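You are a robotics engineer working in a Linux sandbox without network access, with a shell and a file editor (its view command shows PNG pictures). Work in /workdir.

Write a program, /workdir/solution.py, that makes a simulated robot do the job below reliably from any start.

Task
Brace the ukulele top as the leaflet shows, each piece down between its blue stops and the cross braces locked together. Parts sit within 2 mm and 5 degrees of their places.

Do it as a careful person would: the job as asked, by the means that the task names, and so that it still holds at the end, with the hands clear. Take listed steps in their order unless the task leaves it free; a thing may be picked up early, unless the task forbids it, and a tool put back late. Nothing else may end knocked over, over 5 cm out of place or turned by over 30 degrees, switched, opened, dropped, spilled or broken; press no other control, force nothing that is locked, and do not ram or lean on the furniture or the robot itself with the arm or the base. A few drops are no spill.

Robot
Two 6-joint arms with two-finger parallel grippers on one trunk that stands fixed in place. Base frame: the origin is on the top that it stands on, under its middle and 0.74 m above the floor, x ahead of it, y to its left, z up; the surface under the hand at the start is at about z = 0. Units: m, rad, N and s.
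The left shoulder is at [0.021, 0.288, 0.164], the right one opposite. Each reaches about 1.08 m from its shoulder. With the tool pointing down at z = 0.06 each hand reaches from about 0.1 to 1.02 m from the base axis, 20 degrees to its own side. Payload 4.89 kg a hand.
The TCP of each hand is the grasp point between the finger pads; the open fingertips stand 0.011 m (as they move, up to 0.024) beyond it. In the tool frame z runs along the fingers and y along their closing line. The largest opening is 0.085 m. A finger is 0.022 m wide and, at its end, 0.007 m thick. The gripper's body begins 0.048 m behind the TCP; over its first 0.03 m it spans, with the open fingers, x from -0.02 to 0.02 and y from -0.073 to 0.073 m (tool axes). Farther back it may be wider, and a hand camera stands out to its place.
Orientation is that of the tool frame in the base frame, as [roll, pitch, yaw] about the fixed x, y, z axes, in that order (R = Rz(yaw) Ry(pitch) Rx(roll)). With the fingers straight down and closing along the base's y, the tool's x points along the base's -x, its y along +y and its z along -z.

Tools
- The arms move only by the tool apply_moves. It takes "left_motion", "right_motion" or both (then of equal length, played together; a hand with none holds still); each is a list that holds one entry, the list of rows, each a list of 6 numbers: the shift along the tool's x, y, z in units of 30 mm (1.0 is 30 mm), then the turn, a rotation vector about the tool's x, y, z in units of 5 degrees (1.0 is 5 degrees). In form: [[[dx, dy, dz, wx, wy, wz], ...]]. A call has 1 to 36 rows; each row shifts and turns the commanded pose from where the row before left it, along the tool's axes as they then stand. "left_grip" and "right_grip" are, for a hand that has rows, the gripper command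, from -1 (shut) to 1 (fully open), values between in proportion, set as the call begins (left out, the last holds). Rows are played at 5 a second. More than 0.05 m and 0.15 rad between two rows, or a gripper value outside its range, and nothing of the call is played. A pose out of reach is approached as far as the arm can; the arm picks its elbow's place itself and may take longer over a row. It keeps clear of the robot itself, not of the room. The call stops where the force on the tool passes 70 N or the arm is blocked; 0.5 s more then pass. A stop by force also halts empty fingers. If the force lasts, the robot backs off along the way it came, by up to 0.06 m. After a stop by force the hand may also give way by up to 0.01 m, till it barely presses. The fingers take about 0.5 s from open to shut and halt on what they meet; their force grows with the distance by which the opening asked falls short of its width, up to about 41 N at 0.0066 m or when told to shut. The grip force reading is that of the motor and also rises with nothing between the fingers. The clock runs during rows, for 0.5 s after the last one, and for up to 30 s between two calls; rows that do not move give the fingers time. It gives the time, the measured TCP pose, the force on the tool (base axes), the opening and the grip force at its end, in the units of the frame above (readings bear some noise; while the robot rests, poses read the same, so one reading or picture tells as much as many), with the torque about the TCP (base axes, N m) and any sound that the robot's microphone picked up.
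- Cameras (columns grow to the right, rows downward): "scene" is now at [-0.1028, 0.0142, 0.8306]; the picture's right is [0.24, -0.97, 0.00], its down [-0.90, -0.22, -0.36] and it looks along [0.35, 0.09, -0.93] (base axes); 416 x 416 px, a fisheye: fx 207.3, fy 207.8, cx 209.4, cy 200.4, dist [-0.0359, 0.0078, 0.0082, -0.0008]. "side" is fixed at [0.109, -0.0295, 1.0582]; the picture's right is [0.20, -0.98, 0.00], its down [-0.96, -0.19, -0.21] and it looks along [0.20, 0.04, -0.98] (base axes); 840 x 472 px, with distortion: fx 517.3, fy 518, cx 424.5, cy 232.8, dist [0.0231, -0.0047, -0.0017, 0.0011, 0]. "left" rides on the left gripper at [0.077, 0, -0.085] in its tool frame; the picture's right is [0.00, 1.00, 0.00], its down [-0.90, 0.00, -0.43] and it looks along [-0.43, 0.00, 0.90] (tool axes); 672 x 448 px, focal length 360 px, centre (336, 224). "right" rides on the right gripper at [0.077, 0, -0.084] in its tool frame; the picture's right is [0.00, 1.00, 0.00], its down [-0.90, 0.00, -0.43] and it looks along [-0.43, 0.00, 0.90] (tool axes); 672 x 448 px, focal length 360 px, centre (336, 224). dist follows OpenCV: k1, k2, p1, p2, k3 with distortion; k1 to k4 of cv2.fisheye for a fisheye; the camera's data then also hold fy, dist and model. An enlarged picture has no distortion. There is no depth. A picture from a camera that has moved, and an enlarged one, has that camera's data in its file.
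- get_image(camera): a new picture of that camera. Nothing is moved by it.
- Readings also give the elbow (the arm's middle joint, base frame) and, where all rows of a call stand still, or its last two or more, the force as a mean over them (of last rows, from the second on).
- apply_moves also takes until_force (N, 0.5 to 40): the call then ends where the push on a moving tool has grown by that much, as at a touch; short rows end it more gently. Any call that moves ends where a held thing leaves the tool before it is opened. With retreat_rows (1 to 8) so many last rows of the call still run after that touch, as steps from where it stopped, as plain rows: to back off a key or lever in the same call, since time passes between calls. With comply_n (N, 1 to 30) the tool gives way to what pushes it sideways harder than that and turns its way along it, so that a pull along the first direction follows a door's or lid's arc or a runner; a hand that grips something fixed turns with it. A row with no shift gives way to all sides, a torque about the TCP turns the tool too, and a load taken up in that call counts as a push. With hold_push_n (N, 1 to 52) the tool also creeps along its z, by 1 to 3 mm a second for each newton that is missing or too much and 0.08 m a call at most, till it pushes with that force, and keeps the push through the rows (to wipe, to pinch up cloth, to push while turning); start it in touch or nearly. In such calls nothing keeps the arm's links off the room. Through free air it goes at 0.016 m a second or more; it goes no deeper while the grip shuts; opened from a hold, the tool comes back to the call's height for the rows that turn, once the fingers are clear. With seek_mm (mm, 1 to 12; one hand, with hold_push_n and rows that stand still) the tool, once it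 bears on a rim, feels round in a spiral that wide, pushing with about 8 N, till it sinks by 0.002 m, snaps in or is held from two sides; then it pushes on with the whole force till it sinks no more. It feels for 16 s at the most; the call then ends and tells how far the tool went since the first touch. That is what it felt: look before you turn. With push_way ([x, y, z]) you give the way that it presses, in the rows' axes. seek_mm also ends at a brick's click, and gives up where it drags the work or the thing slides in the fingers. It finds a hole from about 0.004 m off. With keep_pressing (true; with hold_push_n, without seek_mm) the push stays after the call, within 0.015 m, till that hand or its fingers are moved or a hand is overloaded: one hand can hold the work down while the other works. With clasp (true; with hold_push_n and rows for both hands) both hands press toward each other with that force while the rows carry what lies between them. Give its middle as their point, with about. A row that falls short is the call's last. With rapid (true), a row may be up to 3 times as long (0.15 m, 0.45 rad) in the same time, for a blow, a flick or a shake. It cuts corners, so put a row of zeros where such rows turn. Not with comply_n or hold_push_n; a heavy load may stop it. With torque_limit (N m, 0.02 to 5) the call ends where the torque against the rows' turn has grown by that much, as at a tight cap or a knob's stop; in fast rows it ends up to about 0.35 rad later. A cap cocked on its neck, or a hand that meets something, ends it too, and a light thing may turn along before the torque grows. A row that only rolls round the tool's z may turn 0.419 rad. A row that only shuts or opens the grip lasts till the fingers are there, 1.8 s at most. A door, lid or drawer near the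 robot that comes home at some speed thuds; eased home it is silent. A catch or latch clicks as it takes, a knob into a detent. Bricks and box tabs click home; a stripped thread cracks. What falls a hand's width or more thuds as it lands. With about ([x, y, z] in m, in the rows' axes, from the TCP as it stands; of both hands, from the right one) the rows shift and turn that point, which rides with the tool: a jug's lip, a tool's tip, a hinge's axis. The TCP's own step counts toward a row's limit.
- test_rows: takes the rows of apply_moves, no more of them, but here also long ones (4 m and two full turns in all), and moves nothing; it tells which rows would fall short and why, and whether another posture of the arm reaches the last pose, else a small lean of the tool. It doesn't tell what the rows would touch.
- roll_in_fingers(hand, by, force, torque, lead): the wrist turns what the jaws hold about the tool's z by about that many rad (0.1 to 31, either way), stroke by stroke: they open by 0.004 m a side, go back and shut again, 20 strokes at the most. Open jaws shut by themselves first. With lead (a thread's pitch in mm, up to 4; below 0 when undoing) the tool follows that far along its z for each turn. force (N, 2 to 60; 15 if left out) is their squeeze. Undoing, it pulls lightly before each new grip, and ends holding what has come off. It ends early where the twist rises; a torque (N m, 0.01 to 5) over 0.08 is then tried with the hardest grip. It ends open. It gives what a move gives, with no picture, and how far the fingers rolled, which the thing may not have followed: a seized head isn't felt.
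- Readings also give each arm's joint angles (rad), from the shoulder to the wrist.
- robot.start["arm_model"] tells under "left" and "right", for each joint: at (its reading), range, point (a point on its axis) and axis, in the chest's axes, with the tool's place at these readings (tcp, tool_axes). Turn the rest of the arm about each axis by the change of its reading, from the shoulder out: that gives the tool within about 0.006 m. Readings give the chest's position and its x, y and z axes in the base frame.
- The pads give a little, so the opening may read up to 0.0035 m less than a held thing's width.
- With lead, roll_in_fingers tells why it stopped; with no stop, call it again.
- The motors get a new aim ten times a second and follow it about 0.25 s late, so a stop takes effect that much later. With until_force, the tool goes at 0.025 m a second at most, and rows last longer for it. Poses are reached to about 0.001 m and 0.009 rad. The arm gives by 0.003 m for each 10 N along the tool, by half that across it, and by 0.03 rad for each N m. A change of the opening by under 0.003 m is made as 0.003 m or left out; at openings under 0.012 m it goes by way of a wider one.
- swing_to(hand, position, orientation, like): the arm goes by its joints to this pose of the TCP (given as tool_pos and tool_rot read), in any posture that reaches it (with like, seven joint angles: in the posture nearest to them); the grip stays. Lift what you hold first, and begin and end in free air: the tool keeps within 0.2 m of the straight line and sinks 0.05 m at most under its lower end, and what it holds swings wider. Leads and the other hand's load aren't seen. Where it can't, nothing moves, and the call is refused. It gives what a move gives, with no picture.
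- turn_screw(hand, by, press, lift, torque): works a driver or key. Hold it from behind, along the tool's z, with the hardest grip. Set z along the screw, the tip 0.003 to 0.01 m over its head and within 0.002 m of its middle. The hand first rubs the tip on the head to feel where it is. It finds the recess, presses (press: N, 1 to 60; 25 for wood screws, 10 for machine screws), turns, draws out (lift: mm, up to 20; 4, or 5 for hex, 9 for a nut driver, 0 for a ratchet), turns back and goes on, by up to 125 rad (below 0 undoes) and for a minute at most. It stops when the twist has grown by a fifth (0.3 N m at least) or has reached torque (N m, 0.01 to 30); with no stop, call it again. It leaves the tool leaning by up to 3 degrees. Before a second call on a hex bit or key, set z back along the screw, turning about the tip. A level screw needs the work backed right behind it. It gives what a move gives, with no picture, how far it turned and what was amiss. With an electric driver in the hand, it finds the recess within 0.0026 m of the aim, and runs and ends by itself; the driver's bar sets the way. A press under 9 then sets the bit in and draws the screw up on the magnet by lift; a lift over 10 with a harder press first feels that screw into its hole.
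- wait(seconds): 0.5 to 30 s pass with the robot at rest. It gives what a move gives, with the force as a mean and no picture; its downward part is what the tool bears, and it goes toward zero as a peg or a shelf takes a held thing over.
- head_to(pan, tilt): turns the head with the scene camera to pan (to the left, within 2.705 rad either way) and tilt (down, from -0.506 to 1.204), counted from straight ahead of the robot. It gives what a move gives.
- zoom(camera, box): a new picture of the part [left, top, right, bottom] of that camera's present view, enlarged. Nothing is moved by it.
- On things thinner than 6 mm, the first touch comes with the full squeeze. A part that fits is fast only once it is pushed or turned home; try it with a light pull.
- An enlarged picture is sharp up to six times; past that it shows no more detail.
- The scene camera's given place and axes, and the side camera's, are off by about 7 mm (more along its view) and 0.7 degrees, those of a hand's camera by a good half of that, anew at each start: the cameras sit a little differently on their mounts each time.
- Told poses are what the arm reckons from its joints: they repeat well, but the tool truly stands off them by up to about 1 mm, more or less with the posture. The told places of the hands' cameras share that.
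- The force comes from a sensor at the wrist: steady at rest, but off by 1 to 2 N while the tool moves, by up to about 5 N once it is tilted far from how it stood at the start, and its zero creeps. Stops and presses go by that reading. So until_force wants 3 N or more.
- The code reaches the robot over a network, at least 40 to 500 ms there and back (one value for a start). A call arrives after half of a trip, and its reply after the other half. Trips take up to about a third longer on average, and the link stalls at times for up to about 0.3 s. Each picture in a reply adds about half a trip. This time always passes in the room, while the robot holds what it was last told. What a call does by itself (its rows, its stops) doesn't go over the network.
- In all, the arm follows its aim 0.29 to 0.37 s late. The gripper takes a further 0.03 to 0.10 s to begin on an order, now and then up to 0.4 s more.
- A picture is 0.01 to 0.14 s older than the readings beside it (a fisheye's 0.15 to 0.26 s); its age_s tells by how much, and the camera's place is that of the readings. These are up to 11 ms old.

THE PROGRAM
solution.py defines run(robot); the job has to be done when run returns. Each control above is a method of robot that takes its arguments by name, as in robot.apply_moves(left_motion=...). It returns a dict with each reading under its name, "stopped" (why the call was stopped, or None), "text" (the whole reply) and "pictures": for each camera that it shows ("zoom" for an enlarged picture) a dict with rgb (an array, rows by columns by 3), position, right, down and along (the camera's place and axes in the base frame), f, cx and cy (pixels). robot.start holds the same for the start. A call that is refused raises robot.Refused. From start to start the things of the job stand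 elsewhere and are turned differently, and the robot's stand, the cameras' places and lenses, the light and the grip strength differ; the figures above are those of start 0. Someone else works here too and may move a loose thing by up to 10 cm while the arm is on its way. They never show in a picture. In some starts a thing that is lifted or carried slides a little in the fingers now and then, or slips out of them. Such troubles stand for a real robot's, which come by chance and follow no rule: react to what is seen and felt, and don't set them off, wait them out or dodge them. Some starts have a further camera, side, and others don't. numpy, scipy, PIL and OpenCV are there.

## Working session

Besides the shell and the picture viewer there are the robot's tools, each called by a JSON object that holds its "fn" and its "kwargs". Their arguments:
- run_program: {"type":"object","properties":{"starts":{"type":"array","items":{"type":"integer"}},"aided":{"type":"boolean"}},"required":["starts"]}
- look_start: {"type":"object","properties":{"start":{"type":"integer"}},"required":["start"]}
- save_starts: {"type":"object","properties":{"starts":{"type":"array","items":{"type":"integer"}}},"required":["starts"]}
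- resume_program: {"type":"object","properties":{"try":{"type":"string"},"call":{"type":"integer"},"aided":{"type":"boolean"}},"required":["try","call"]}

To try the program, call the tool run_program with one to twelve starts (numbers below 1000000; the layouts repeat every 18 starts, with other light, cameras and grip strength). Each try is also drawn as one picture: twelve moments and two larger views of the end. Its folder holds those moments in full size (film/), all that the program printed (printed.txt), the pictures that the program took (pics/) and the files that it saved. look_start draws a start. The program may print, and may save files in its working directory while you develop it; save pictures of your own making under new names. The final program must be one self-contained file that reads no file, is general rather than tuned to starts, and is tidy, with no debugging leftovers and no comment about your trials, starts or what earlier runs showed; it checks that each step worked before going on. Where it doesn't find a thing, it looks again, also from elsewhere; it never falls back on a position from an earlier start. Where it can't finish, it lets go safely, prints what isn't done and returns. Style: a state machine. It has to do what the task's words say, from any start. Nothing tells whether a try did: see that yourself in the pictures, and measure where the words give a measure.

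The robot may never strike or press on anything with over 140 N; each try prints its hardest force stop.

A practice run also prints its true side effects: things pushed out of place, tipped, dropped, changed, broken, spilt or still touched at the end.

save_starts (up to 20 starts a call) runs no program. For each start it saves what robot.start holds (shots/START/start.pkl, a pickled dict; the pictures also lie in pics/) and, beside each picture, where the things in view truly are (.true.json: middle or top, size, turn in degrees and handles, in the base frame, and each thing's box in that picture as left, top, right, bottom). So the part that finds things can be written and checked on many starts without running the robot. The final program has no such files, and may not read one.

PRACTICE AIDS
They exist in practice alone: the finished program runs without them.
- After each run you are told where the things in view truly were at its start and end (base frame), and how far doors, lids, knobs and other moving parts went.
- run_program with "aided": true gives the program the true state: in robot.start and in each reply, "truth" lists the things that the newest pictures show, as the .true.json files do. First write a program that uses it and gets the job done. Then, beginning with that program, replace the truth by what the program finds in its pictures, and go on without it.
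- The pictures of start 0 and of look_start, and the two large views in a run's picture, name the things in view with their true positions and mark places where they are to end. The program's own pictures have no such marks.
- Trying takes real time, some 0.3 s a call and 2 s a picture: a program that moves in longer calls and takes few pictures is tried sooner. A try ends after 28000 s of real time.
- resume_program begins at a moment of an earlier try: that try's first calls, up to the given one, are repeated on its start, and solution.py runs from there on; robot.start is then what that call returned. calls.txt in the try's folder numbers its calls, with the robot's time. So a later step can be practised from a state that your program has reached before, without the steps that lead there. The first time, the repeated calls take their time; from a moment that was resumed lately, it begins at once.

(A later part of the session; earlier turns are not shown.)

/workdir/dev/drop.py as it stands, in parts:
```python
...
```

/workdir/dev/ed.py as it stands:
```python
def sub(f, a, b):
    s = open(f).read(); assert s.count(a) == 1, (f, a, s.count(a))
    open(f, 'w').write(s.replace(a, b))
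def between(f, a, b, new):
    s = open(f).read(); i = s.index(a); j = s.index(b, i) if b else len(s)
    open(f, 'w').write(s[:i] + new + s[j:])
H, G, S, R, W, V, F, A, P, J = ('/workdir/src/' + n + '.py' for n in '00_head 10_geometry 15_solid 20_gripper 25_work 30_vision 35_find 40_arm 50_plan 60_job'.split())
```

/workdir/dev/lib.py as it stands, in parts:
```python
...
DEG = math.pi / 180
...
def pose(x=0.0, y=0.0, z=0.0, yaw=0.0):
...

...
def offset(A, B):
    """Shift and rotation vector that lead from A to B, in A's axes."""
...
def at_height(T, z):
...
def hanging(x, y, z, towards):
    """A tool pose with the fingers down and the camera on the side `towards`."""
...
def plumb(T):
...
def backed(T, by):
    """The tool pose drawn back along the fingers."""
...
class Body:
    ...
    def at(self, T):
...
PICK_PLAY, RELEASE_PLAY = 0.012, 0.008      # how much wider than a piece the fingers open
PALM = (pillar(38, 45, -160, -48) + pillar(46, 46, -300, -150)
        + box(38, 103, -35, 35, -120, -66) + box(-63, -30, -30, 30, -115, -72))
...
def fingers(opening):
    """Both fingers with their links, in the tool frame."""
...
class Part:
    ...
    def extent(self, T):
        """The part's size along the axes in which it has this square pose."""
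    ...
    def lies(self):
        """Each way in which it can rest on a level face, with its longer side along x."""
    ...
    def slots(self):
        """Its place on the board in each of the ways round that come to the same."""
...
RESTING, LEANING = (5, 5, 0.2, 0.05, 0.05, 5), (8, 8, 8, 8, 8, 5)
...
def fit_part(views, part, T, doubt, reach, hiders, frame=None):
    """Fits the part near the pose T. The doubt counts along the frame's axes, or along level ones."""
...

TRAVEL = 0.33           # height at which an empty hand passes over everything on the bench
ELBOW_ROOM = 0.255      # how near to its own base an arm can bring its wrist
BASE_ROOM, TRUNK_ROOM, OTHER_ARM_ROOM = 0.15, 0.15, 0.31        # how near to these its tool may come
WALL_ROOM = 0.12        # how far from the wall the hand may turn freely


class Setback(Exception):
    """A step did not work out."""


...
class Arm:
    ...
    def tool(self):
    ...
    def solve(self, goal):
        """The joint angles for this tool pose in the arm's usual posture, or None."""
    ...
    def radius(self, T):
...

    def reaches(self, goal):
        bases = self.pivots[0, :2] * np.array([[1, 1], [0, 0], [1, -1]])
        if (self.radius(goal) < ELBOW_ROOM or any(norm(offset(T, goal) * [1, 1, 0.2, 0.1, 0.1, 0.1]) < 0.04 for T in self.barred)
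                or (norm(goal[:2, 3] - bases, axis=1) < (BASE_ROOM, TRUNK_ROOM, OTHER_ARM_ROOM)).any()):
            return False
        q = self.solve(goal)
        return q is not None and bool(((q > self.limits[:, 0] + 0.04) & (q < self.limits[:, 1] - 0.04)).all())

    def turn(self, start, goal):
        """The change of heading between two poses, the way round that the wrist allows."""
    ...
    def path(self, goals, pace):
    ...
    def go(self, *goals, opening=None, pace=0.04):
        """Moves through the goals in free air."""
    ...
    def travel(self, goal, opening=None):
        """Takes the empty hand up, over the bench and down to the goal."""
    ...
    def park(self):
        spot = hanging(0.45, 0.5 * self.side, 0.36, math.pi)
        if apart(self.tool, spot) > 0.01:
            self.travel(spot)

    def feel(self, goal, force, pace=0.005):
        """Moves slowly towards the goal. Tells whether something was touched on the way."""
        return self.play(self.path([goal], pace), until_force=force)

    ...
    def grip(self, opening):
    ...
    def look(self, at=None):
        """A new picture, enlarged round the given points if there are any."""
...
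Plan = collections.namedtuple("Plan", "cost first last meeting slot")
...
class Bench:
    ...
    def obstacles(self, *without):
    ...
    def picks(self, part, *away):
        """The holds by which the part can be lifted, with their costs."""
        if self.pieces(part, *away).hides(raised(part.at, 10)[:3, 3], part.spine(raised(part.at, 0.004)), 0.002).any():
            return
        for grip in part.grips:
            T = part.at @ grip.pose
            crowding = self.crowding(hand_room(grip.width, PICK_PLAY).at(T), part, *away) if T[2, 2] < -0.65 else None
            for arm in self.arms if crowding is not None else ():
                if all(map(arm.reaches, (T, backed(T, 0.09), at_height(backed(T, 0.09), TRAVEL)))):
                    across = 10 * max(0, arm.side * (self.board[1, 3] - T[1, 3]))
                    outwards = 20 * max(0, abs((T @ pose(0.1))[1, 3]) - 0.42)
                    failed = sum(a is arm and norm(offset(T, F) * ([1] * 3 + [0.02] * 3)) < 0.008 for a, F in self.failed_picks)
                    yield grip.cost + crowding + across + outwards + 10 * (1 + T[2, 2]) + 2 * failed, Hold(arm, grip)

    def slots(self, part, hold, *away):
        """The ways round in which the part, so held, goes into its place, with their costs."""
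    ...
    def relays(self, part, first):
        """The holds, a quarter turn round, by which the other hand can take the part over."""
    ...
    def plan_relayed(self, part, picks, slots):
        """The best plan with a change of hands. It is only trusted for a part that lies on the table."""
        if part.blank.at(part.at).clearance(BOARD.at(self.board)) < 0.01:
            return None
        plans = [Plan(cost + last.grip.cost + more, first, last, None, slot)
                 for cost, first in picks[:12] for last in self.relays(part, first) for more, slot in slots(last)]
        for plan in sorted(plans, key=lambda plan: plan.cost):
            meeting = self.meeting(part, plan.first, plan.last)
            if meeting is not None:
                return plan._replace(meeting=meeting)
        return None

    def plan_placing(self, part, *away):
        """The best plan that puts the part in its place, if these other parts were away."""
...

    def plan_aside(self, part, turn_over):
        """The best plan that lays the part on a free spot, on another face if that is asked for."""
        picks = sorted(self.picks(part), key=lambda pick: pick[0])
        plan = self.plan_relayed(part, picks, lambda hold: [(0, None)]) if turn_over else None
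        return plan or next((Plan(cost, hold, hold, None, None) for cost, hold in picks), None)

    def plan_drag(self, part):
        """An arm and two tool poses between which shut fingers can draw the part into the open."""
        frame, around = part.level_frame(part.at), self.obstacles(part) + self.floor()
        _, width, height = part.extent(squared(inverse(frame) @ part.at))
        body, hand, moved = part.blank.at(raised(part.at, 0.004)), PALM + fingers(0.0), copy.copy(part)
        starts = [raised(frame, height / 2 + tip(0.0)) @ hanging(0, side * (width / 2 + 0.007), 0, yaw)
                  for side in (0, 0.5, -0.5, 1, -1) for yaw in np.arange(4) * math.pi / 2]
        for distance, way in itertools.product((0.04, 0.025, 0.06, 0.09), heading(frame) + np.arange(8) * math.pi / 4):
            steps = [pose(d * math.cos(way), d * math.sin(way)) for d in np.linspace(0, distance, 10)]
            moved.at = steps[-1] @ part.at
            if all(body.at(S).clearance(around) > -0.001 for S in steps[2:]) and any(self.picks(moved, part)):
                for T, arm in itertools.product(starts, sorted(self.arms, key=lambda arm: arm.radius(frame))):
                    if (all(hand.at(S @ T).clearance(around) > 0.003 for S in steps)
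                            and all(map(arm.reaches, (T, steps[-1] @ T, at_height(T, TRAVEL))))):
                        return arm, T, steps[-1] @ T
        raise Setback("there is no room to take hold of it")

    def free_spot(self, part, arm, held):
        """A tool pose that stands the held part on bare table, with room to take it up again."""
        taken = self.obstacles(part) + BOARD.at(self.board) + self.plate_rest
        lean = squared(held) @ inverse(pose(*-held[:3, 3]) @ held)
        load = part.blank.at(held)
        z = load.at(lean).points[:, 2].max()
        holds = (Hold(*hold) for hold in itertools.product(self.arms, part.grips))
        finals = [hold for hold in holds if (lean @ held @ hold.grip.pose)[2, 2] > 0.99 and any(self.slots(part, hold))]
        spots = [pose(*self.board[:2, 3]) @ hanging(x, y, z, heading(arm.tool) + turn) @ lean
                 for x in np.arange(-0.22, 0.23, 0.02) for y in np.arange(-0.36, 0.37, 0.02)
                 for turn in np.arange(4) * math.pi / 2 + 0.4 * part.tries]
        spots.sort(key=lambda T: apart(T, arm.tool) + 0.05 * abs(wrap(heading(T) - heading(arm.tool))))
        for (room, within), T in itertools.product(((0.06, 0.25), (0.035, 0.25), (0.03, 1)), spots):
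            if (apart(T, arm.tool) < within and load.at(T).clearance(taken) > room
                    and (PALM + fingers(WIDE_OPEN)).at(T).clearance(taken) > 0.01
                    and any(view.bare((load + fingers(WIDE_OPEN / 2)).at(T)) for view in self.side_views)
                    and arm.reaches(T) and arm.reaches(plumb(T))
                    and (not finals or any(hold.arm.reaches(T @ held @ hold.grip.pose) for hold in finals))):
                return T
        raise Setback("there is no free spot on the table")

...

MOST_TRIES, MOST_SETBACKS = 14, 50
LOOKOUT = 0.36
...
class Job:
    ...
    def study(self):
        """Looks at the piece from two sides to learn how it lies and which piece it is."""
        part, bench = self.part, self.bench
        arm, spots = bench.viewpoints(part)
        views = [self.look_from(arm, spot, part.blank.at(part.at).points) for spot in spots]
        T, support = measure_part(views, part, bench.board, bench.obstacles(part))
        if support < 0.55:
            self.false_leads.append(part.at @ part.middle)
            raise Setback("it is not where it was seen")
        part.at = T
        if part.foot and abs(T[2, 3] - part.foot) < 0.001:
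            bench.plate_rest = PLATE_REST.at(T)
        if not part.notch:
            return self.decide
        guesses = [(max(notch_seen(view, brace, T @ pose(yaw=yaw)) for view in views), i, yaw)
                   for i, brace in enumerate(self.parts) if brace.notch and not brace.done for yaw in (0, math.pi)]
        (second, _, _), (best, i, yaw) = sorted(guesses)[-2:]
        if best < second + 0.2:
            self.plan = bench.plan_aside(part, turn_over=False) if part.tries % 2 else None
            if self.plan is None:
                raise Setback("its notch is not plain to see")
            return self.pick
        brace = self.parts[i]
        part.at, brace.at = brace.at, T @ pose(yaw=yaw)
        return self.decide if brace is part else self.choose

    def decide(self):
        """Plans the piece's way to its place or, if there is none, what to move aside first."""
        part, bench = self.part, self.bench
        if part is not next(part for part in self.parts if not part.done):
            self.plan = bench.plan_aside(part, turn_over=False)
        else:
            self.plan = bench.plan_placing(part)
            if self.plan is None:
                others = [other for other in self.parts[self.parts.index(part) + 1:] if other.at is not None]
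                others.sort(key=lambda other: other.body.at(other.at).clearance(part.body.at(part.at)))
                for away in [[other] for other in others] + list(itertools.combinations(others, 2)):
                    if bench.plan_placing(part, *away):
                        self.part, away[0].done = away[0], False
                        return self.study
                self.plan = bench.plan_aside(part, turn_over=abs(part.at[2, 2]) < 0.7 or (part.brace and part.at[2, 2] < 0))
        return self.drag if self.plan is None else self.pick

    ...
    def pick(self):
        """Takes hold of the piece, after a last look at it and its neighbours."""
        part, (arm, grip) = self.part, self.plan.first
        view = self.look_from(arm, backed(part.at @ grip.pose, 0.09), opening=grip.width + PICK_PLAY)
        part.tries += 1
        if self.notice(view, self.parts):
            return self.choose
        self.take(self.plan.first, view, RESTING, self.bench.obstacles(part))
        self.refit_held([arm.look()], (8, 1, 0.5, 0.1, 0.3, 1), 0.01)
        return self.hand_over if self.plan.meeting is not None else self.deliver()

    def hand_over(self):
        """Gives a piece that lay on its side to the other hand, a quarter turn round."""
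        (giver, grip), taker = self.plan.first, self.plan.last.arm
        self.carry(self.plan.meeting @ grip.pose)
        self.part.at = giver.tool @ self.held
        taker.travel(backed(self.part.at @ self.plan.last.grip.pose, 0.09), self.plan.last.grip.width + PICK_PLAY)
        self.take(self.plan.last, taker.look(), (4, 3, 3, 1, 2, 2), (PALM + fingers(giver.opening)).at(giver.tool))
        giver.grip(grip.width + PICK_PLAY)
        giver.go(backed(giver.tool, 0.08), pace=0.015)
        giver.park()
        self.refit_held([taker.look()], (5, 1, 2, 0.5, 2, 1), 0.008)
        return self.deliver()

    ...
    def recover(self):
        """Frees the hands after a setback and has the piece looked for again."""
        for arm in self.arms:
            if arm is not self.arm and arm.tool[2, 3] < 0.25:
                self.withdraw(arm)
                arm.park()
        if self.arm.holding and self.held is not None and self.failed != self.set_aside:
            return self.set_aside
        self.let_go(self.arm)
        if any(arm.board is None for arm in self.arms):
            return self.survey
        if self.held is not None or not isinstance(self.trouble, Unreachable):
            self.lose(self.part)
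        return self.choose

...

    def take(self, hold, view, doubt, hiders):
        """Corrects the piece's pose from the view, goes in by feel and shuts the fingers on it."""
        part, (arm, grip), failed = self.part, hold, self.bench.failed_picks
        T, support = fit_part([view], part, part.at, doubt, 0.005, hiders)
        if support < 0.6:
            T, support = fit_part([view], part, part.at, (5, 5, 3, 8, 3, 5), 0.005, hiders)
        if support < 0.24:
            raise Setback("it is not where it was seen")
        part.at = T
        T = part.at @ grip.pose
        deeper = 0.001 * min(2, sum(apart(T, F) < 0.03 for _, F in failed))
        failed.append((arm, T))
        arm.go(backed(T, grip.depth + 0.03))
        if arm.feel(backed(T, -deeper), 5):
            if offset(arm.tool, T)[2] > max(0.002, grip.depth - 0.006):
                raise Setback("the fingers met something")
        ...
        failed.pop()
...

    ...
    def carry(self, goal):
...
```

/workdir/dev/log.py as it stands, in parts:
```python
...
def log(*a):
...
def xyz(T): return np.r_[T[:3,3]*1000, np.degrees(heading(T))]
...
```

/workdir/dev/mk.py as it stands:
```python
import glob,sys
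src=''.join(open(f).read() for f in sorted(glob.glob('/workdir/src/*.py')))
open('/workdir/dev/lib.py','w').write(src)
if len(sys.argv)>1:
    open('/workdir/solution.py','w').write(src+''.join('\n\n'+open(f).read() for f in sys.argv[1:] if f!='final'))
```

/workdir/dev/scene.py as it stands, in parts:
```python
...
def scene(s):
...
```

```bash
cd /workdir && cat > dev/tl.sh <<'E'
#!/bin/bash
# timeline from a pattern on: tl.sh run pattern lines
sed -n "/$2/,\$p" runs/$1/log.txt | grep -E '^==|^!!|plan|measure|sight|\|' | grep -v '== recover\|== choose' | sed -e 's/ cross brace//g; s/^  #[0-9]* pic/  /; s/ t[0-9]* call/ c/; s/ cpu[0-9]*//; s/\.0\b//g' | awk '/^==/{printf "\n%s", $2" "$3" "$NF; next} {printf " ;%s", substr($0,3,150)}' | cut -c1-${4:-330} | head -${3:-30}
E
chmod +x dev/tl.sh; dev/tl.sh 024_start16 'FORCED DROP end' 24; echo; dev/tl.sh 024_start1 'FORCED DROP end' 14;  echo; dev/tl.sh 024_start3 'FORCED DROP end' 14; grep -h 'FORCE ' runs/024*/log.txt
```

```text
 ; FORCED DROP end block [418.6 92.2 121.9 33.5]^167 ; SETBACK end block seat forced drop
search end c360 ; v083 left | upper ([0.352, 0.05, 0.029], -135, 0) | end b ([0.31, 0.037, 0.038], 45, 69) ; sight end block [331.3 18.4 27.8 -134.5]^90
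study end c363 ; measure end block ([292.7 56.1 23.6 44.8]^69 1.00)
decide end c371 ; plan (1.61 right [0 16.1 21 0]^90 52.00 right [0 16.1 21 0]^90 None None)
pick end c371 ; v087 right | upper ([0.352, 0.049, 0.029], -135, 0)
set_aside end c379
study end c384 ; v088 right | end b ([0.417, -0.176, 0.007], 70, 90) ; measure end block ([440.9 -183.9 6.6 -110.2]^90 1.00)
decide end c390 ; plan (7.00 right [0 16.1 37 0]^90 52.00 left [30.5 0 -0.5 0]^61 [304.6 -90.2 119.8 52.3]^110 None)
pick end c390
hand_over end c397 ; v092 left | end b ([0.331, -0.1, 0.109], -128, 70)
set_aside end c413
study end c418 ; v094 right | end b ([0.41, -0.233, 0.026], -128, 90) ; measure end block ([430.7 -252.3 25.7 -132.4]^90 1.00)
decide end c427 ; plan (5.02 right [27.9 0 47 0]^90 14.00 left [0 18.2 6 90]^76 [358.1 -94.9 115.1 -90]^100 None)
pick end c427 ; v097 right | end b ([0.41, -0.233, 0.026], -125, 90)
hand_over end c434 ; v098 left | end b ([0.329, -0.1, 0.11], 91, 99) ; v099 left | end b ([0.329, -0.101, 0.11], 91, 99)
set_aside end c447
study end c452 ; v100 right | end b ([0.365, -0.205, 0.007], 71, 90) ; measure end block ([341.6 -195 6.6 71.3]^90 1.00)
decide end c460 ; plan (7.00 right [0 16.1 37 0]^90 52.00 left [30.5 0 -0.5 0]^61 [304.6 -90.2 119.8 52.3]^110 None)
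pick end c460
hand_over end c467 ; v104 left | end b ([0.331, -0.097, 0.106], 53, 72) ; v105 left | end b ([0.331, -0.097, 0.106], 53, 71)
set_aside end c482
study end c487 ; v106 right | end b ([0.437, -0.192, 0.026], -21, 90) ; measure end block ([467.7 -190.7 25.8 166.2]^90 0.98)
decide end c496 ; plan (5.02 right [27.9 0 47 0]^90 14.00 left [0 18.2 6 90]^76 [358.1 -94.9 115.1 -90]^100 None)
pick end c496 ; v109 right | end b ([0.437, -0.193, 0.026], 89, 90)

 ; FORCED DROP end block [462 182.4 114.1 -140.4]^180 ; SETBACK end block seat forced drop
search end c357 ; v084 left | end b ([0.521, 0.182, 0.018], -168, 94) ; sight end block [528.1 154.8 7 -170.5]^90
study end c360 ; measure end block ([517.6 210.4 16.2 12.2]^94 1.00)
decide end c366 ; plan (3.60 left [-4.7 17 29 -165.7]^90 58.00 left [-4.7 17 29 -165.7]^90 None None)
pick end c366 ; v088 left | end b ([0.522, 0.182, 0.018], -168, 94)
set_aside end c373
study end c378 ; v089 left | end b ([0.49, 0.396, 0.007], 168, 90) ; measure end block ([488.1 366.1 6.6 168.7]^90 1.00)
decide end c384 ; plan (5.02 left [0 16.1 11 0]^90 52.00 right [29.9 0 52.9 180]^104 [358.1 205.1 104.9 -70.1]^80 None)
pick end c384
hand_over end c391 ; v093 right | end b ([0.331, 0.201, 0.11], -71, 100) ; SETBACK end block hand_over it is not where it was seen
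set_aside end c399
study end c404 ; v094 left | end b ([0.464, 0.393, 0.007], -168, 90) ; measure end block ([454.2 424 6.6 12.1]^90 1.00)
decide end c410 ; plan (5.02 left [0 16.1 47 0]^90 52.00 right [-29.9 0 5.1 180]^76 [301.9 194.9 115.1 109.9]^100 None)
pick end c410

 ; FORCED DROP end block [426.7 176.1 114.6 -128.8]^180 ; SETBACK end block seat forced drop
search end c409 ; v098 left | end b ([0.473, 0.146, 0.027], -112, 93) ; sight end block [462.2 126.5 40.3 154]^118
study end c412 ; measure end block ([499.5 137.7 21.3 -111.8]^86 1.00)
decide end c418 ; plan (4.15 left [0 21.1 29 0]^90 52.00 left [0 21.1 29 0]^90 None None)
pick end c418
set_aside end c425
study end c430 ; v103 left | end b ([0.527, 0.346, 0.007], -134, 90) ; measure end block ([508 364.6 6.7 46.6]^90 1.00)
decide end c436 ; plan (5.02 left [0 16.1 11 0]^90 52.00 right [29.9 0 52.9 180]^104 [358.1 205.1 104.9 -70.1]^80 None)
pick end c436 ; v106 left | end b ([0.526, 0.346, 0.007], -134, 90)
hand_over end c444 ; v107 right | end b ([0.331, 0.2, 0.112], 110, 80) ; v108 right | end b ([0.331, 0.2, 0.11], 110, 79)
set_aside end c457
study end c462 ; v109 left | end b ([0.508, 0.327, 0.026], -85, 90) ; measure end block ([479.6 327.4 25.8 -151.9]^90 0.97)
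decide end c470 ; plan (5.02 left [27.9 0 11 0]^90 14.00 right [0 -18.2 52 90]^104 [358.1 205.1 104.9 90]^80 None)
pick end c470 ; v112 left | end b ([0.509, 0.326, 0.026], 129, 90)
```

```bash
cd /workdir && for r in 024_start1 024_start3; do grep -m1 -B14 -A8 'would fall short' runs/$r/log.txt | cut -c1-170; echo; done; grep -A7 -m1 '== hand_over end' runs/024_start1/log.txt | cut -c1-150
```

```text
  #498 t1084 r [313.4 139.3 169.6 -0.6] e[-0.1 0.3 0.4 0.0 0.1 0.1] F[-2.0 -1.6 -1.0] M[3.3 -2.5 -2.1] w25.9 g0 
  #499 t1087 r [313.5 175.6 133.3 -0.6] e[-0.2 0.2 -0.2 0.0 0.1 0.1] F[-2.0 -1.4 -1.1] M[3.1 -2.4 -2.1] w25.9 g0 
  #500 t1088 r [313.5 175.6 133.4 -0.1] e[-0.0 -0.1 -0.1 -0.0 -0.3 -0.4] F[-3.0 -2.5 -0.1] M[5.2 -3.7 -3.8] w13.9 g38 
  #501 t1090 l [348.5 214.2 118.0 10.7] e[0.0 -0.1 0.1 -0.1 0.4 -0.4] F[-0.3 1.0 1.8] M[1.3 0.0 0.8] w64.1 g0 
  #502 t1093 l [348.3 270.2 174.5 10.5] e[0.3 0.6 0.5 0.3 -0.4 -0.0] F[0.0 0.1 1.4] M[1.6 0.1 0.4] w64.1 g0 
  #505 t1103 l [449.4 499.9 360.4 180.0] e[0.6 -0.1 -0.4 -0.1 -0.3 0.0] F[-0.3 0.7 0.9] M[-0.8 -0.3 0.2] w64.1 g0 
  #506 pic v111 right
    fit mahogany [0.2 0.1 -0.9 -0.0 -0.7 0.5] 1.00
== set_aside end block t1088 call506 cpu107
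  #508 t1109 r [428.1 355.8 72.6 -19.2] e[0.5 -0.2 0.7 0.1 -0.3 0.0] F[0.4 0.4 -0.8] M[-1.0 0.4 0.1] w13.9 g38 
  #509 t1112 r [427.0 355.9 53.8 -19.2] e[0.8 0.1 -4.6 0.1 -0.2 0.0] F[0.7 1.0 -0.3] M[-1.5 0.6 0.1] w13.9 g37 row 14 (right hand): the force on the tool change
  #510 t1114 r [427.0 356.0 53.7 -19.5] e[-0.1 -0.1 0.1 -0.6 -0.0 0.3] F[0.7 0.7 -0.7] M[-1.2 0.8 0.1] w21.6 g0 
  #511 t1116 r [410.1 362.1 121.9 -19.5] e[0.2 0.5 -0.5 -0.0 0.0 0.0] F[0.8 0.9 -1.5] M[-1.6 0.8 -0.3] w21.6 g0 
== study end block t1116 call511 cpu108
!! SETBACK end block study right hand would fall short: row 6, 7, 8 (row 6: joint 3 at its end (1 is at the shoulder)
== recover end block t1116 call512 cpu108
  #513 t1119 r [393.4 368.2 188.9 -19.5] e[0.0 0.4 0.7 0.0 0.0 -0.0] F[1.1 1.4 -1.2] M[-2.2 1.3 -0.5] w21.6 g0 
== study end block t1119 call513 cpu108
!! SETBACK end block study right hand would fall short: row 4, 5, 6 (row 4: joint 3 at its end (1 is at the shoulder)
== recover end block t1119 call514 cpu108
  #515 t1122 r [376.0 375.0 257.1 -19.5] e[-0.5 -0.0 -0.7 0.1 0.1 0.0] F[0.4 1.1 -1.0] M[-1.9 0.4 -0.3] w21.6 g0 
== study end block t1122 call515 cpu108
!! SETBACK end block study right hand would fall short: row 2, 3, 4 (row 2: the arm would meet the other arm; short b

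  #552 t1182 r [313.0 153.5 153.7 0.9] e[-0.3 0.2 0.1 -0.2 -0.0 0.1] F[0.1 -2.5 -0.7] M[3.1 0.0 -0.1] w64.0 g0 
  #553 t1185 r [312.0 182.7 124.6 0.9] e[-0.5 0.3 0.1 0.2 -0.0 0.1] F[0.6 -2.4 -0.5] M[3.1 0.5 0.5] w64.0 g0 
  #554 t1187 r [312.9 182.8 125.6 0.9] e[0.9 -0.8 -0.6 0.2 0.1 -0.0] F[-0.2 -3.2 1.7] M[4.7 -0.3 2.2] w52.0 g44 
  #555 t1188 l [347.3 222.4 126.2 10.5] e[0.0 0.7 -0.9 0.1 0.1 0.0] F[-0.8 -0.8 2.0] M[1.6 -0.5 1.2] w25.6 g0 
  #556 t1191 l [347.0 278.2 182.2 10.5] e[0.1 -0.3 0.9 0.0 -0.0 0.0] F[-0.9 -1.0 1.7] M[1.4 -0.7 1.3] w25.6 g0 
  #559 t1201 l [449.7 501.1 360.2 -179.9] e[0.3 1.1 -0.2 0.2 -0.1 -0.1] F[-0.5 -0.2 0.9] M[0.1 -0.5 0.0] w25.6 g0 
  #560 pic v126 right | end b ([0.33, 0.2, 0.108], 90.0, 100)
    fit mahogany [0.2 1.0 0.5 -0.1 0.4 0.2] 1.00
== set_aside end block t1187 call560 cpu106
  #562 t1208 r [506.6 326.9 42.4 -18.3] e[-1.8 -0.6 1.4 -0.1 0.2 -0.2] F[0.7 0.3 0.4] M[-0.3 1.2 -0.3] w52.0 g44 
  #563 t1212 r [508.6 326.3 25.6 -18.3] e[2.0 -0.6 -5.1 -0.1 0.2 -0.2] F[1.0 -0.9 0.3] M[1.3 1.1 -0.1] w52.0 g44 row 14 (right hand): the force on the tool change
  #564 t1214 r [508.5 326.3 25.6 -18.3] e[-0.1 0.0 -0.0 0.1 0.0 0.0] F[0.8 -0.6 -0.5] M[0.9 0.8 -0.1] w60.8 g0 
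  #565 t1216 r [492.6 331.5 93.3 -18.3] e[0.4 0.1 0.3 -0.1 -0.4 -0.0] F[0.4 -0.5 0.5] M[0.9 0.7 -0.3] w60.8 g0 
== study end block t1216 call565 cpu107
!! SETBACK end block study right hand would fall short: row 6, 7, 8 (row 6: joint 3 at its end (1 is at the shoulder)
== recover end block t1216 call566 cpu107
  #567 t1219 r [476.6 336.6 160.7 -18.3] e[-0.2 0.3 0.5 0.0 0.0 0.0] F[0.6 -0.4 -0.3] M[0.5 0.8 -0.3] w60.8 g0 
== study end block t1219 call567 cpu107
!! SETBACK end block study right hand would fall short: row 5, 6 (row 5: joint 3 at its end (1 is at the shoulder); s
== recover end block t1219 call568 cpu108
  #569 t1222 r [460.6 341.7 228.5 -18.3] e[-0.1 0.3 0.2 0.0 0.0 -0.0] F[1.2 -0.2 -0.4] M[0.4 1.5 -0.5] w60.8 g0 
== study end block t1222 call569 cpu108
!! SETBACK end block study right hand would fall short: row 3, 4 (row 3: joint 3 at its end (1 is at the shoulder); s

== hand_over end block t811 call391 cpu76
  #393 t820 l [347.8 214.1 117.7 10.2] e[0.4 0.0 0.6 0.4 -0.1 -0.1] F[0.7 1.0 1.8] M[1.2 0.9 -0.1] w52.1 g37 
  #395 t826 r [313.1 111.3 197.8 179.9] e[0.7 0.4 0.2 -0.0 0.2 0.0] F[-2.0 -1.6 0.1] M[2.3 -2.3 -2.1] w26.9 g0 
  #396 pic v093 right | end b ([0.331, 0.201, 0.11], -71.0, 100)
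    fit mahogany [-0.4 1.3 -1.0 -0.6 -1.1 -2.0] 0.00
    fit mahogany [-0.8 2.0 -1.7 -2.0 -0.9 -1.1] 0.00
!! SETBACK end block hand_over it is not where it was seen
== recover end block t820 call396 cpu76
```

```bash
cd /workdir && cat > dev/t10.py <<'E'
from scene import *
job=scene(16); b=job.bench
for p in job.parts[:4]: p.at=b.board@p.place; p.done=True
p=job.parts[4]
p.at=pose(.417,-.176,0,70*DEG)@p.lies()[1]
picks=sorted(b.picks(p),key=lambda x:x[0])
for c,h in picks[:14]:
    rel=list(b.relays(p,h)); print(round(c,1),h.arm.name,xyz(h.grip.pose),h.grip.width,len(rel),[(tuple(xyz(r.grip.pose).round()),r.grip.width) for r in rel if any(b.slots(p,r))][:3])
E
python3 dev/t10.py
```

```text
0.5 right [ 0.   16.06 29.    0.  ] 0.052000000000000005 0 []
0.5 right [ 0.   16.06 29.    0.  ] 0.052000000000000005 0 []
0.6 right [ 0.   14.87 29.    0.  ] 0.058 0 []
0.6 right [  0.    14.87  29.   180.  ] 0.058 0 []
0.9 right [ 0.   16.06 37.    0.  ] 0.052000000000000005 4 []
0.9 right [ 0.   16.06 21.    0.  ] 0.052000000000000005 4 []
0.9 right [ 0.   16.06 21.    0.  ] 0.052000000000000005 4 []
0.9 right [ 0.   16.06 37.    0.  ] 0.052000000000000005 4 []
1.0 right [ 8.   14.87 29.    0.  ] 0.058 4 []
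1.0 right [-8.   14.87 29.    0.  ] 0.058 4 []
1.0 right [ -8.    14.87  29.   180.  ] 0.058 4 []
1.0 right [  8.    14.87  29.   180.  ] 0.058 4 []
1.5 right [ 0.   16.06 47.    0.  ] 0.052000000000000005 10 []
1.5 right [ 0.   16.06 11.    0.  ] 0.052000000000000005 10 []
```

```bash
cd /workdir && cat > /tmp/e.py <<'E'
import sys; sys.path.insert(0,'dev')
from ed import *
between(A,'TRAVEL = 0.33','class Setback','''TRAVEL = 0.33           # height at which an empty hand passes over everything on the bench
PARK = (0.45, 0.5, 0.36)        # where the left hand waits; the right one waits opposite
ELBOW_ROOM = 0.255      # how near to its own base an arm can bring its wrist
WALL_ROOM = 0.12        # how far from the wall the hand may turn freely


''')
between(A,'    def reaches(self, goal):','        q = self.solve(goal)\n        return q is not','''    def reaches(self, goal):
        x, y = self.pivots[0, :2]
        own_base, trunk, other_base, other_hand = norm(
            goal[:2, 3] - [(x, y), (0, 0), (x, -y), (PARK[0], -self.side * PARK[1])], axis=1)
        if min(own_base, trunk) < 0.15 or other_base < 0.31 or other_hand < 0.23 or self.radius(goal) < ELBOW_ROOM:
            return False
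        if any(norm(offset(T, goal) * [1, 1, 0.2, 0.1, 0.1, 0.1]) < 0.04 for T in self.barred):
            return False
''')
sub(A,'''        spot = hanging(0.45, 0.5 * self.side, 0.36, math.pi)
''','''        spot = hanging(*np.multiply(PARK, (1, self.side, 1)), math.pi)
''')
sub(A,'''    def feel(self, goal''','''    def draw_in(self):
        """Brings the raised hand a little nearer to the middle of its arm's reach."""
        way = np.array([0.42, 0.25 * self.side]) - self.tool[:2, 3]
        self.go(pose(*way * min(1, 0.08 / norm(way))) @ self.tool)

    def feel(self, goal''')
sub(P,'''                    and arm.reaches(T) and arm.reaches(plumb(T))
''','''                    and arm.reaches(T) and arm.reaches(at_height(plumb(T), TRAVEL))
''')
sub(P,'''for x in np.arange(-0.22, 0.23, 0.02) for y in np.arange(-0.36, 0.37, 0.02)''','''for x in np.arange(-0.22, 0.23, 0.02) for y in np.arange(-0.1, 0.37, 0.02) * arm.side''')
sub(P,'''for cost, first in picks[:12] for last''','''for cost, first in picks[:40] for last''')
between(P,'    def plan_aside(self','    def plan_drag(','''    def plan_aside(self, part):
        """The best plan that lays the part on a free spot, turned towards upright if it has fallen over."""
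        def uprightness(T):
            return T[2, 2] if part.brace else abs(T[2, 2])

        picks, plan = sorted(self.picks(part), key=lambda pick: pick[0]), None
        if uprightness(part.at) < 0.7:
            plan = self.plan_relayed(part, picks, lambda hold: [(20 * (uprightness(-hold.grip.pose) < 0.7), None)])
        return plan or next((Plan(cost, hold, hold, None, None) for cost, hold in picks), None)

''')
sub(J,'''bench.plan_aside(part, turn_over=False) if part.tries''','''bench.plan_aside(part) if part.tries''')
sub(J,'''bench.plan_aside(part, turn_over=False)''','''bench.plan_aside(part)''')
sub(J,'''bench.plan_aside(part, turn_over=abs(part.at[2, 2]) < 0.7 or (part.brace and part.at[2, 2] < 0))''','''bench.plan_aside(part)''')
sub(J,'''        self.take(self.plan.first, view, RESTING, self.bench.obstacles(part))
''','''        T, support = fit_part([view], part, part.at, RESTING, 0.005, self.bench.obstacles(part))
        if support < 0.6:
            T, support = fit_part([view], part, part.at, (5, 5, 3, 8, 3, 5), 0.005, self.bench.obstacles(part))
        if support < 0.24:
            raise Setback("it is not where it was seen")
        part.at = T
        self.take(self.plan.first)
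''')
between(J,'    def hand_over(self):','        giver.grip(','''    def hand_over(self):
        """Gives a piece that lay on its side to the other hand, a quarter turn round."""
        part, (giver, grip), (taker, next_grip) = self.part, self.plan.first, self.plan.last
        self.carry(self.plan.meeting @ grip.pose)
        part.at = giver.tool @ self.held
        taker.travel(backed(part.at @ next_grip.pose, 0.09), next_grip.width + PICK_PLAY)
        giving = (PALM + fingers(giver.opening)).at(giver.tool)
        part.at, _ = fit_part([taker.look()], part, part.at, (4, 3, 3, 1, 2, 2), 0.005, giving)
        self.take(self.plan.last)
''')
between(J,'    def take(self, hold','        T = part.at @ grip.pose\n        deeper','''    def take(self, hold):
        """Goes in by feel and shuts the fingers on the piece."""
        part, (arm, grip), failed = self.part, hold, self.bench.failed_picks
''')
sub(J,'''        if any(arm.board is None for arm in self.arms):
            return self.survey
        if self.held is not None or not isinstance(self.trouble, Unreachable):
''','''        if isinstance(self.trouble, Unreachable):
            self.arm.draw_in()
        if any(arm.board is None for arm in self.arms):
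            return self.survey
        if self.held is not None or not isinstance(self.trouble, Unreachable):
''')
sub(J,'MOST_TRIES, MOST_SETBACKS = 14, 50','MOST_TRIES, MOST_SETBACKS = 20, 50')
E
python3 /tmp/e.py; python3 dev/mk.py dev/log.py dev/trace.py dev/drop.py; dev/tl.sh 024_start16 'FORCED DROP bridge' 28
cat >> dev/t10.py <<'E'
for p in job.parts[4:]:
  for lie in p.lies()[1:]:
    for yaw in (0,40,70,120):
        p.at=pose(.417,-.176,0,yaw*DEG)@lie; t=time.time(); a=b.plan_placing(p); pl=a or b.plan_aside(p)
        print(p.name,p.extent(lie),yaw,bool(a),round(pl.cost,1),pl.first.grip.width,pl.last.grip.width,pl.meeting is not None,round(pl.last.grip.pose[2,2],2),round(time.time()-t,1))
  p.at=b.board@p.place; p.done=True
E
python3 dev/t10.py | tail -16
```

```text
 ; FORCED DROP bridge plate [370.8 106.8 69.9 -142.2]^180 ; SETBACK bridge plate seat forced drop
search bridge c47 ; v014 left | bridg ([0.37, 0.106, 0.023], -143, 0) ; sight bridge plate [370.3 107.7 20.8 37.8]^0
study bridge c50 ; measure bridge plate ([369.7 108.6 20.7 37.7]^0 0.91)
decide bridge c56 ; plan (2.34 left [0 0 24.8 0]^180 24.00 left [0 0 24.8 0]^180 None [74 0 0 90]^0)
pick bridge c56 ; v018 left | bridg ([0.37, 0.107, 0.023], -143, 0) ; SETBACK bridge plate pick it does not sit right in the fingers
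set_aside bridge c64
study bridge c69 ; v019 left | bridg ([0.589, 0.327, 0.003], -164, 0) ; measure bridge plate ([589.8 329.5 -0.1 16.3]^0 1.00)
decide bridge c76 ; plan (2.28 left [0 0 24.8 0]^180 24.00 left [0 0 24.8 0]^180 None [74 0 0 90]^0)
pick bridge c76 ; v022 left | bridg ([0.589, 0.326, 0.003], -164, 0)
seat bridge c84 ; v023 left | bridg ([0.37, -0.008, 0.05], -179, 1)
check bridge c99 ; v024 left | bridg ([0.368, -0.008, 0.023], 180, 0)
study lower c104 ; measure lower ([281.6 -150.7 -0.1 2.9]^0 0.98)
decide lower c114 ; plan (0.88 right [18 0 27 0]^180 8.00 right [18 0 27 0]^180 None [16.3 16.3 0 45]^0)
pick lower c114
seat lower c121 ; FORCED DROP lower [317.5 -115.4 72.7 -5.5]^180 ; SETBACK lower seat forced drop
search lower c126 ; v029 right | lower ([0.296, -0.115, 0.008], -3, 0) ; sight lower [295.2 -123 -5.3 175.3]^68
study lower c129 ; measure lower ([297.2 -115.3 -0.1 176.7]^0 0.96)
decide lower c135
drag lower c135
search lower c144 ; v033 right | lower ([0.27, -0.112, 0.008], -3, 0) ; sight lower [271.4 -112.5 -0 176.7]^0
study lower c147 ; measure lower ([271.7 -112.5 -0.1 176.7]^0 0.96)
pick lower c153 ; v037 right | lower ([0.27, -0.113, 0.008], -3, 0)
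set_aside lower c160
study lower c166 ; SETBACK lower study there is no clear view of it
search lower c167 ; v038 right | lower ([0.11, -0.151, 0.008], 178, 0) ; sight lower [110.9 -151 -0 178.2]^0
study lower c170 ; measure lower ([109.1 -150.6 -0 178.3]^0 0.99)
decide lower c176 ; plan (1.12 right [18 0 27 0]^180 8.00 right [18 0 27 0]^180 None [16.3 16.3 0 45]^0)
pick lower c176
end block [0.06 0.05 0.01] 0 False 5.3 0.058 0.014 True -0.97 10.0
end block [0.06 0.05 0.01] 40 False 5.3 0.058 0.014 True -0.97 9.4
end block [0.06 0.05 0.01] 70 False 5.3 0.058 0.014 True -0.97 9.0
end block [0.06 0.05 0.01] 120 False 5.3 0.058 0.014 True -0.97 7.0
end block [0.06 0.01 0.05] 0 False 25.0 0.014 0.052000000000000005 True 0.25 5.0
end block [0.06 0.01 0.05] 40 False 25.0 0.014 0.052000000000000005 True 0.25 4.8
end block [0.06 0.01 0.05] 70 False 25.0 0.014 0.052000000000000005 True 0.25 5.9
end block [0.06 0.01 0.05] 120 False 25.0 0.014 0.052000000000000005 True 0.25 5.0
neck block [0.05 0.04 0.03] 0 False 5.8 0.052000000000000005 0.028 True -0.97 6.6
neck block [0.05 0.04 0.03] 40 False 5.8 0.052000000000000005 0.028 True -0.97 6.3
neck block [0.05 0.04 0.03] 70 False 5.8 0.052000000000000005 0.028 True -0.97 6.8
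neck block [0.05 0.04 0.03] 120 False 5.8 0.052000000000000005 0.028 True -0.97 6.8
neck block [0.05 0.03 0.04] 0 False 25.3 0.028 0.044 True 0.25 5.5
neck block [0.05 0.03 0.04] 40 False 25.3 0.028 0.044 True 0.25 5.7
neck block [0.05 0.03 0.04] 70 False 25.3 0.028 0.044 True 0.25 7.1
neck block [0.05 0.03 0.04] 120 False 25.3 0.028 0.044 True 0.25 7.5
```

```bash
cd /workdir && ls . src dev runs | head -120 && wc -l src/* && cat dev/drop.py dev/mk.py
```

```text
.:
dev
pics
runs
shots
solution.py
src
start0
view

dev:
arm0.py
base.py
colstat.py
drop.py
ed.py
ev.sh
fit1.py
lay.py
lib.py
log.py
mc.py
mc2.py
mk.py
pk2png.py
proto.py
q1.py
q10.py
q11.py
q12.py
q13.py
q14.py
q15.py
q16.py
q17.py
q18.py
q19.py
q2.py
q3.py
q4.py
q5.py
q6.py
q7.py
q8.py
q9.py
scene.py
sm.sh
src_015
src_old
t1.py
t10.py
t2.py
t3.py
t4.py
t5.py
t6.py
t7.py
t8.py
t9.py
tile.py
tl.sh
trace.py
util.py
x1.py
x2.py
x3.py
x4.py
x5.py
x6.py
x7.py
x8.py

runs:
002_start0
003_start0
005_start0
006_start0
007_start0
007_start1
007_start10
007_start11
007_start2
007_start3
007_start4
007_start5
007_start6
007_start7
007_start8
007_start9
008_start0
009_start0
010_start0
011_start0
012_start0
013_start0
014_start1
015_start1
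016_start1
017_start1
017_start2
017_start3
018_start2
019_start0
019_start2
019_start4
019_start5
019_start6
019_start7
020_start10
020_start11
020_start12
020_start13
020_start14
020_start15
020_start16
020_start17
020_start8
020_start9
021_start15
022_start15
   24 src/00_head.py
   80 src/10_geometry.py
   67 src/15_solid.py
   28 src/20_gripper.py
  117 src/25_work.py
  180 src/30_vision.py
  166 src/35_find.py
  226 src/40_arm.py
  189 src/50_plan.py
  405 src/60_job.py
 1482 total
import random as _rnd
_carry = Job.carry; _dropped = set(); _R = []
def _carry2(self, goal):
    if not _R: _R.append(_rnd.Random(int(self.arms[0].home[0,3]*1e4) + int(self.arms[1].first_picture['rgb'].sum() % 100000)))
    if self.part.name in _dropped or self.plan.slot is None or self.plan.meeting is not None or _R[0].random() < 0.15: return _carry(self, goal)
    _dropped.add(self.part.name); arm = self.arm
    goals = self.bench.route(self.part, arm, self.held, goal); arm.test(*goals)
    path = arm.path(goals, 0.02); k = int(_R[0].uniform(0.4, 0.95) * len(path))
    arm.play(path[:k]); log('!! FORCED DROP', self.part.name, _short(arm.tool))
    arm.play((path[k:] + [path[-1]] * 4)[:4], arm.opening + 0.005); arm.grip(0.0)
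    raise Setback('forced drop')
Job.carry = _carry2
import glob,sys
src=''.join(open(f).read() for f in sorted(glob.glob('/workdir/src/*.py')))
open('/workdir/dev/lib.py','w').write(src)
if len(sys.argv)>1:
    open('/workdir/solution.py','w').write(src+''.join('\n\n'+open(f).read() for f in sys.argv[1:] if f!='final'))
```

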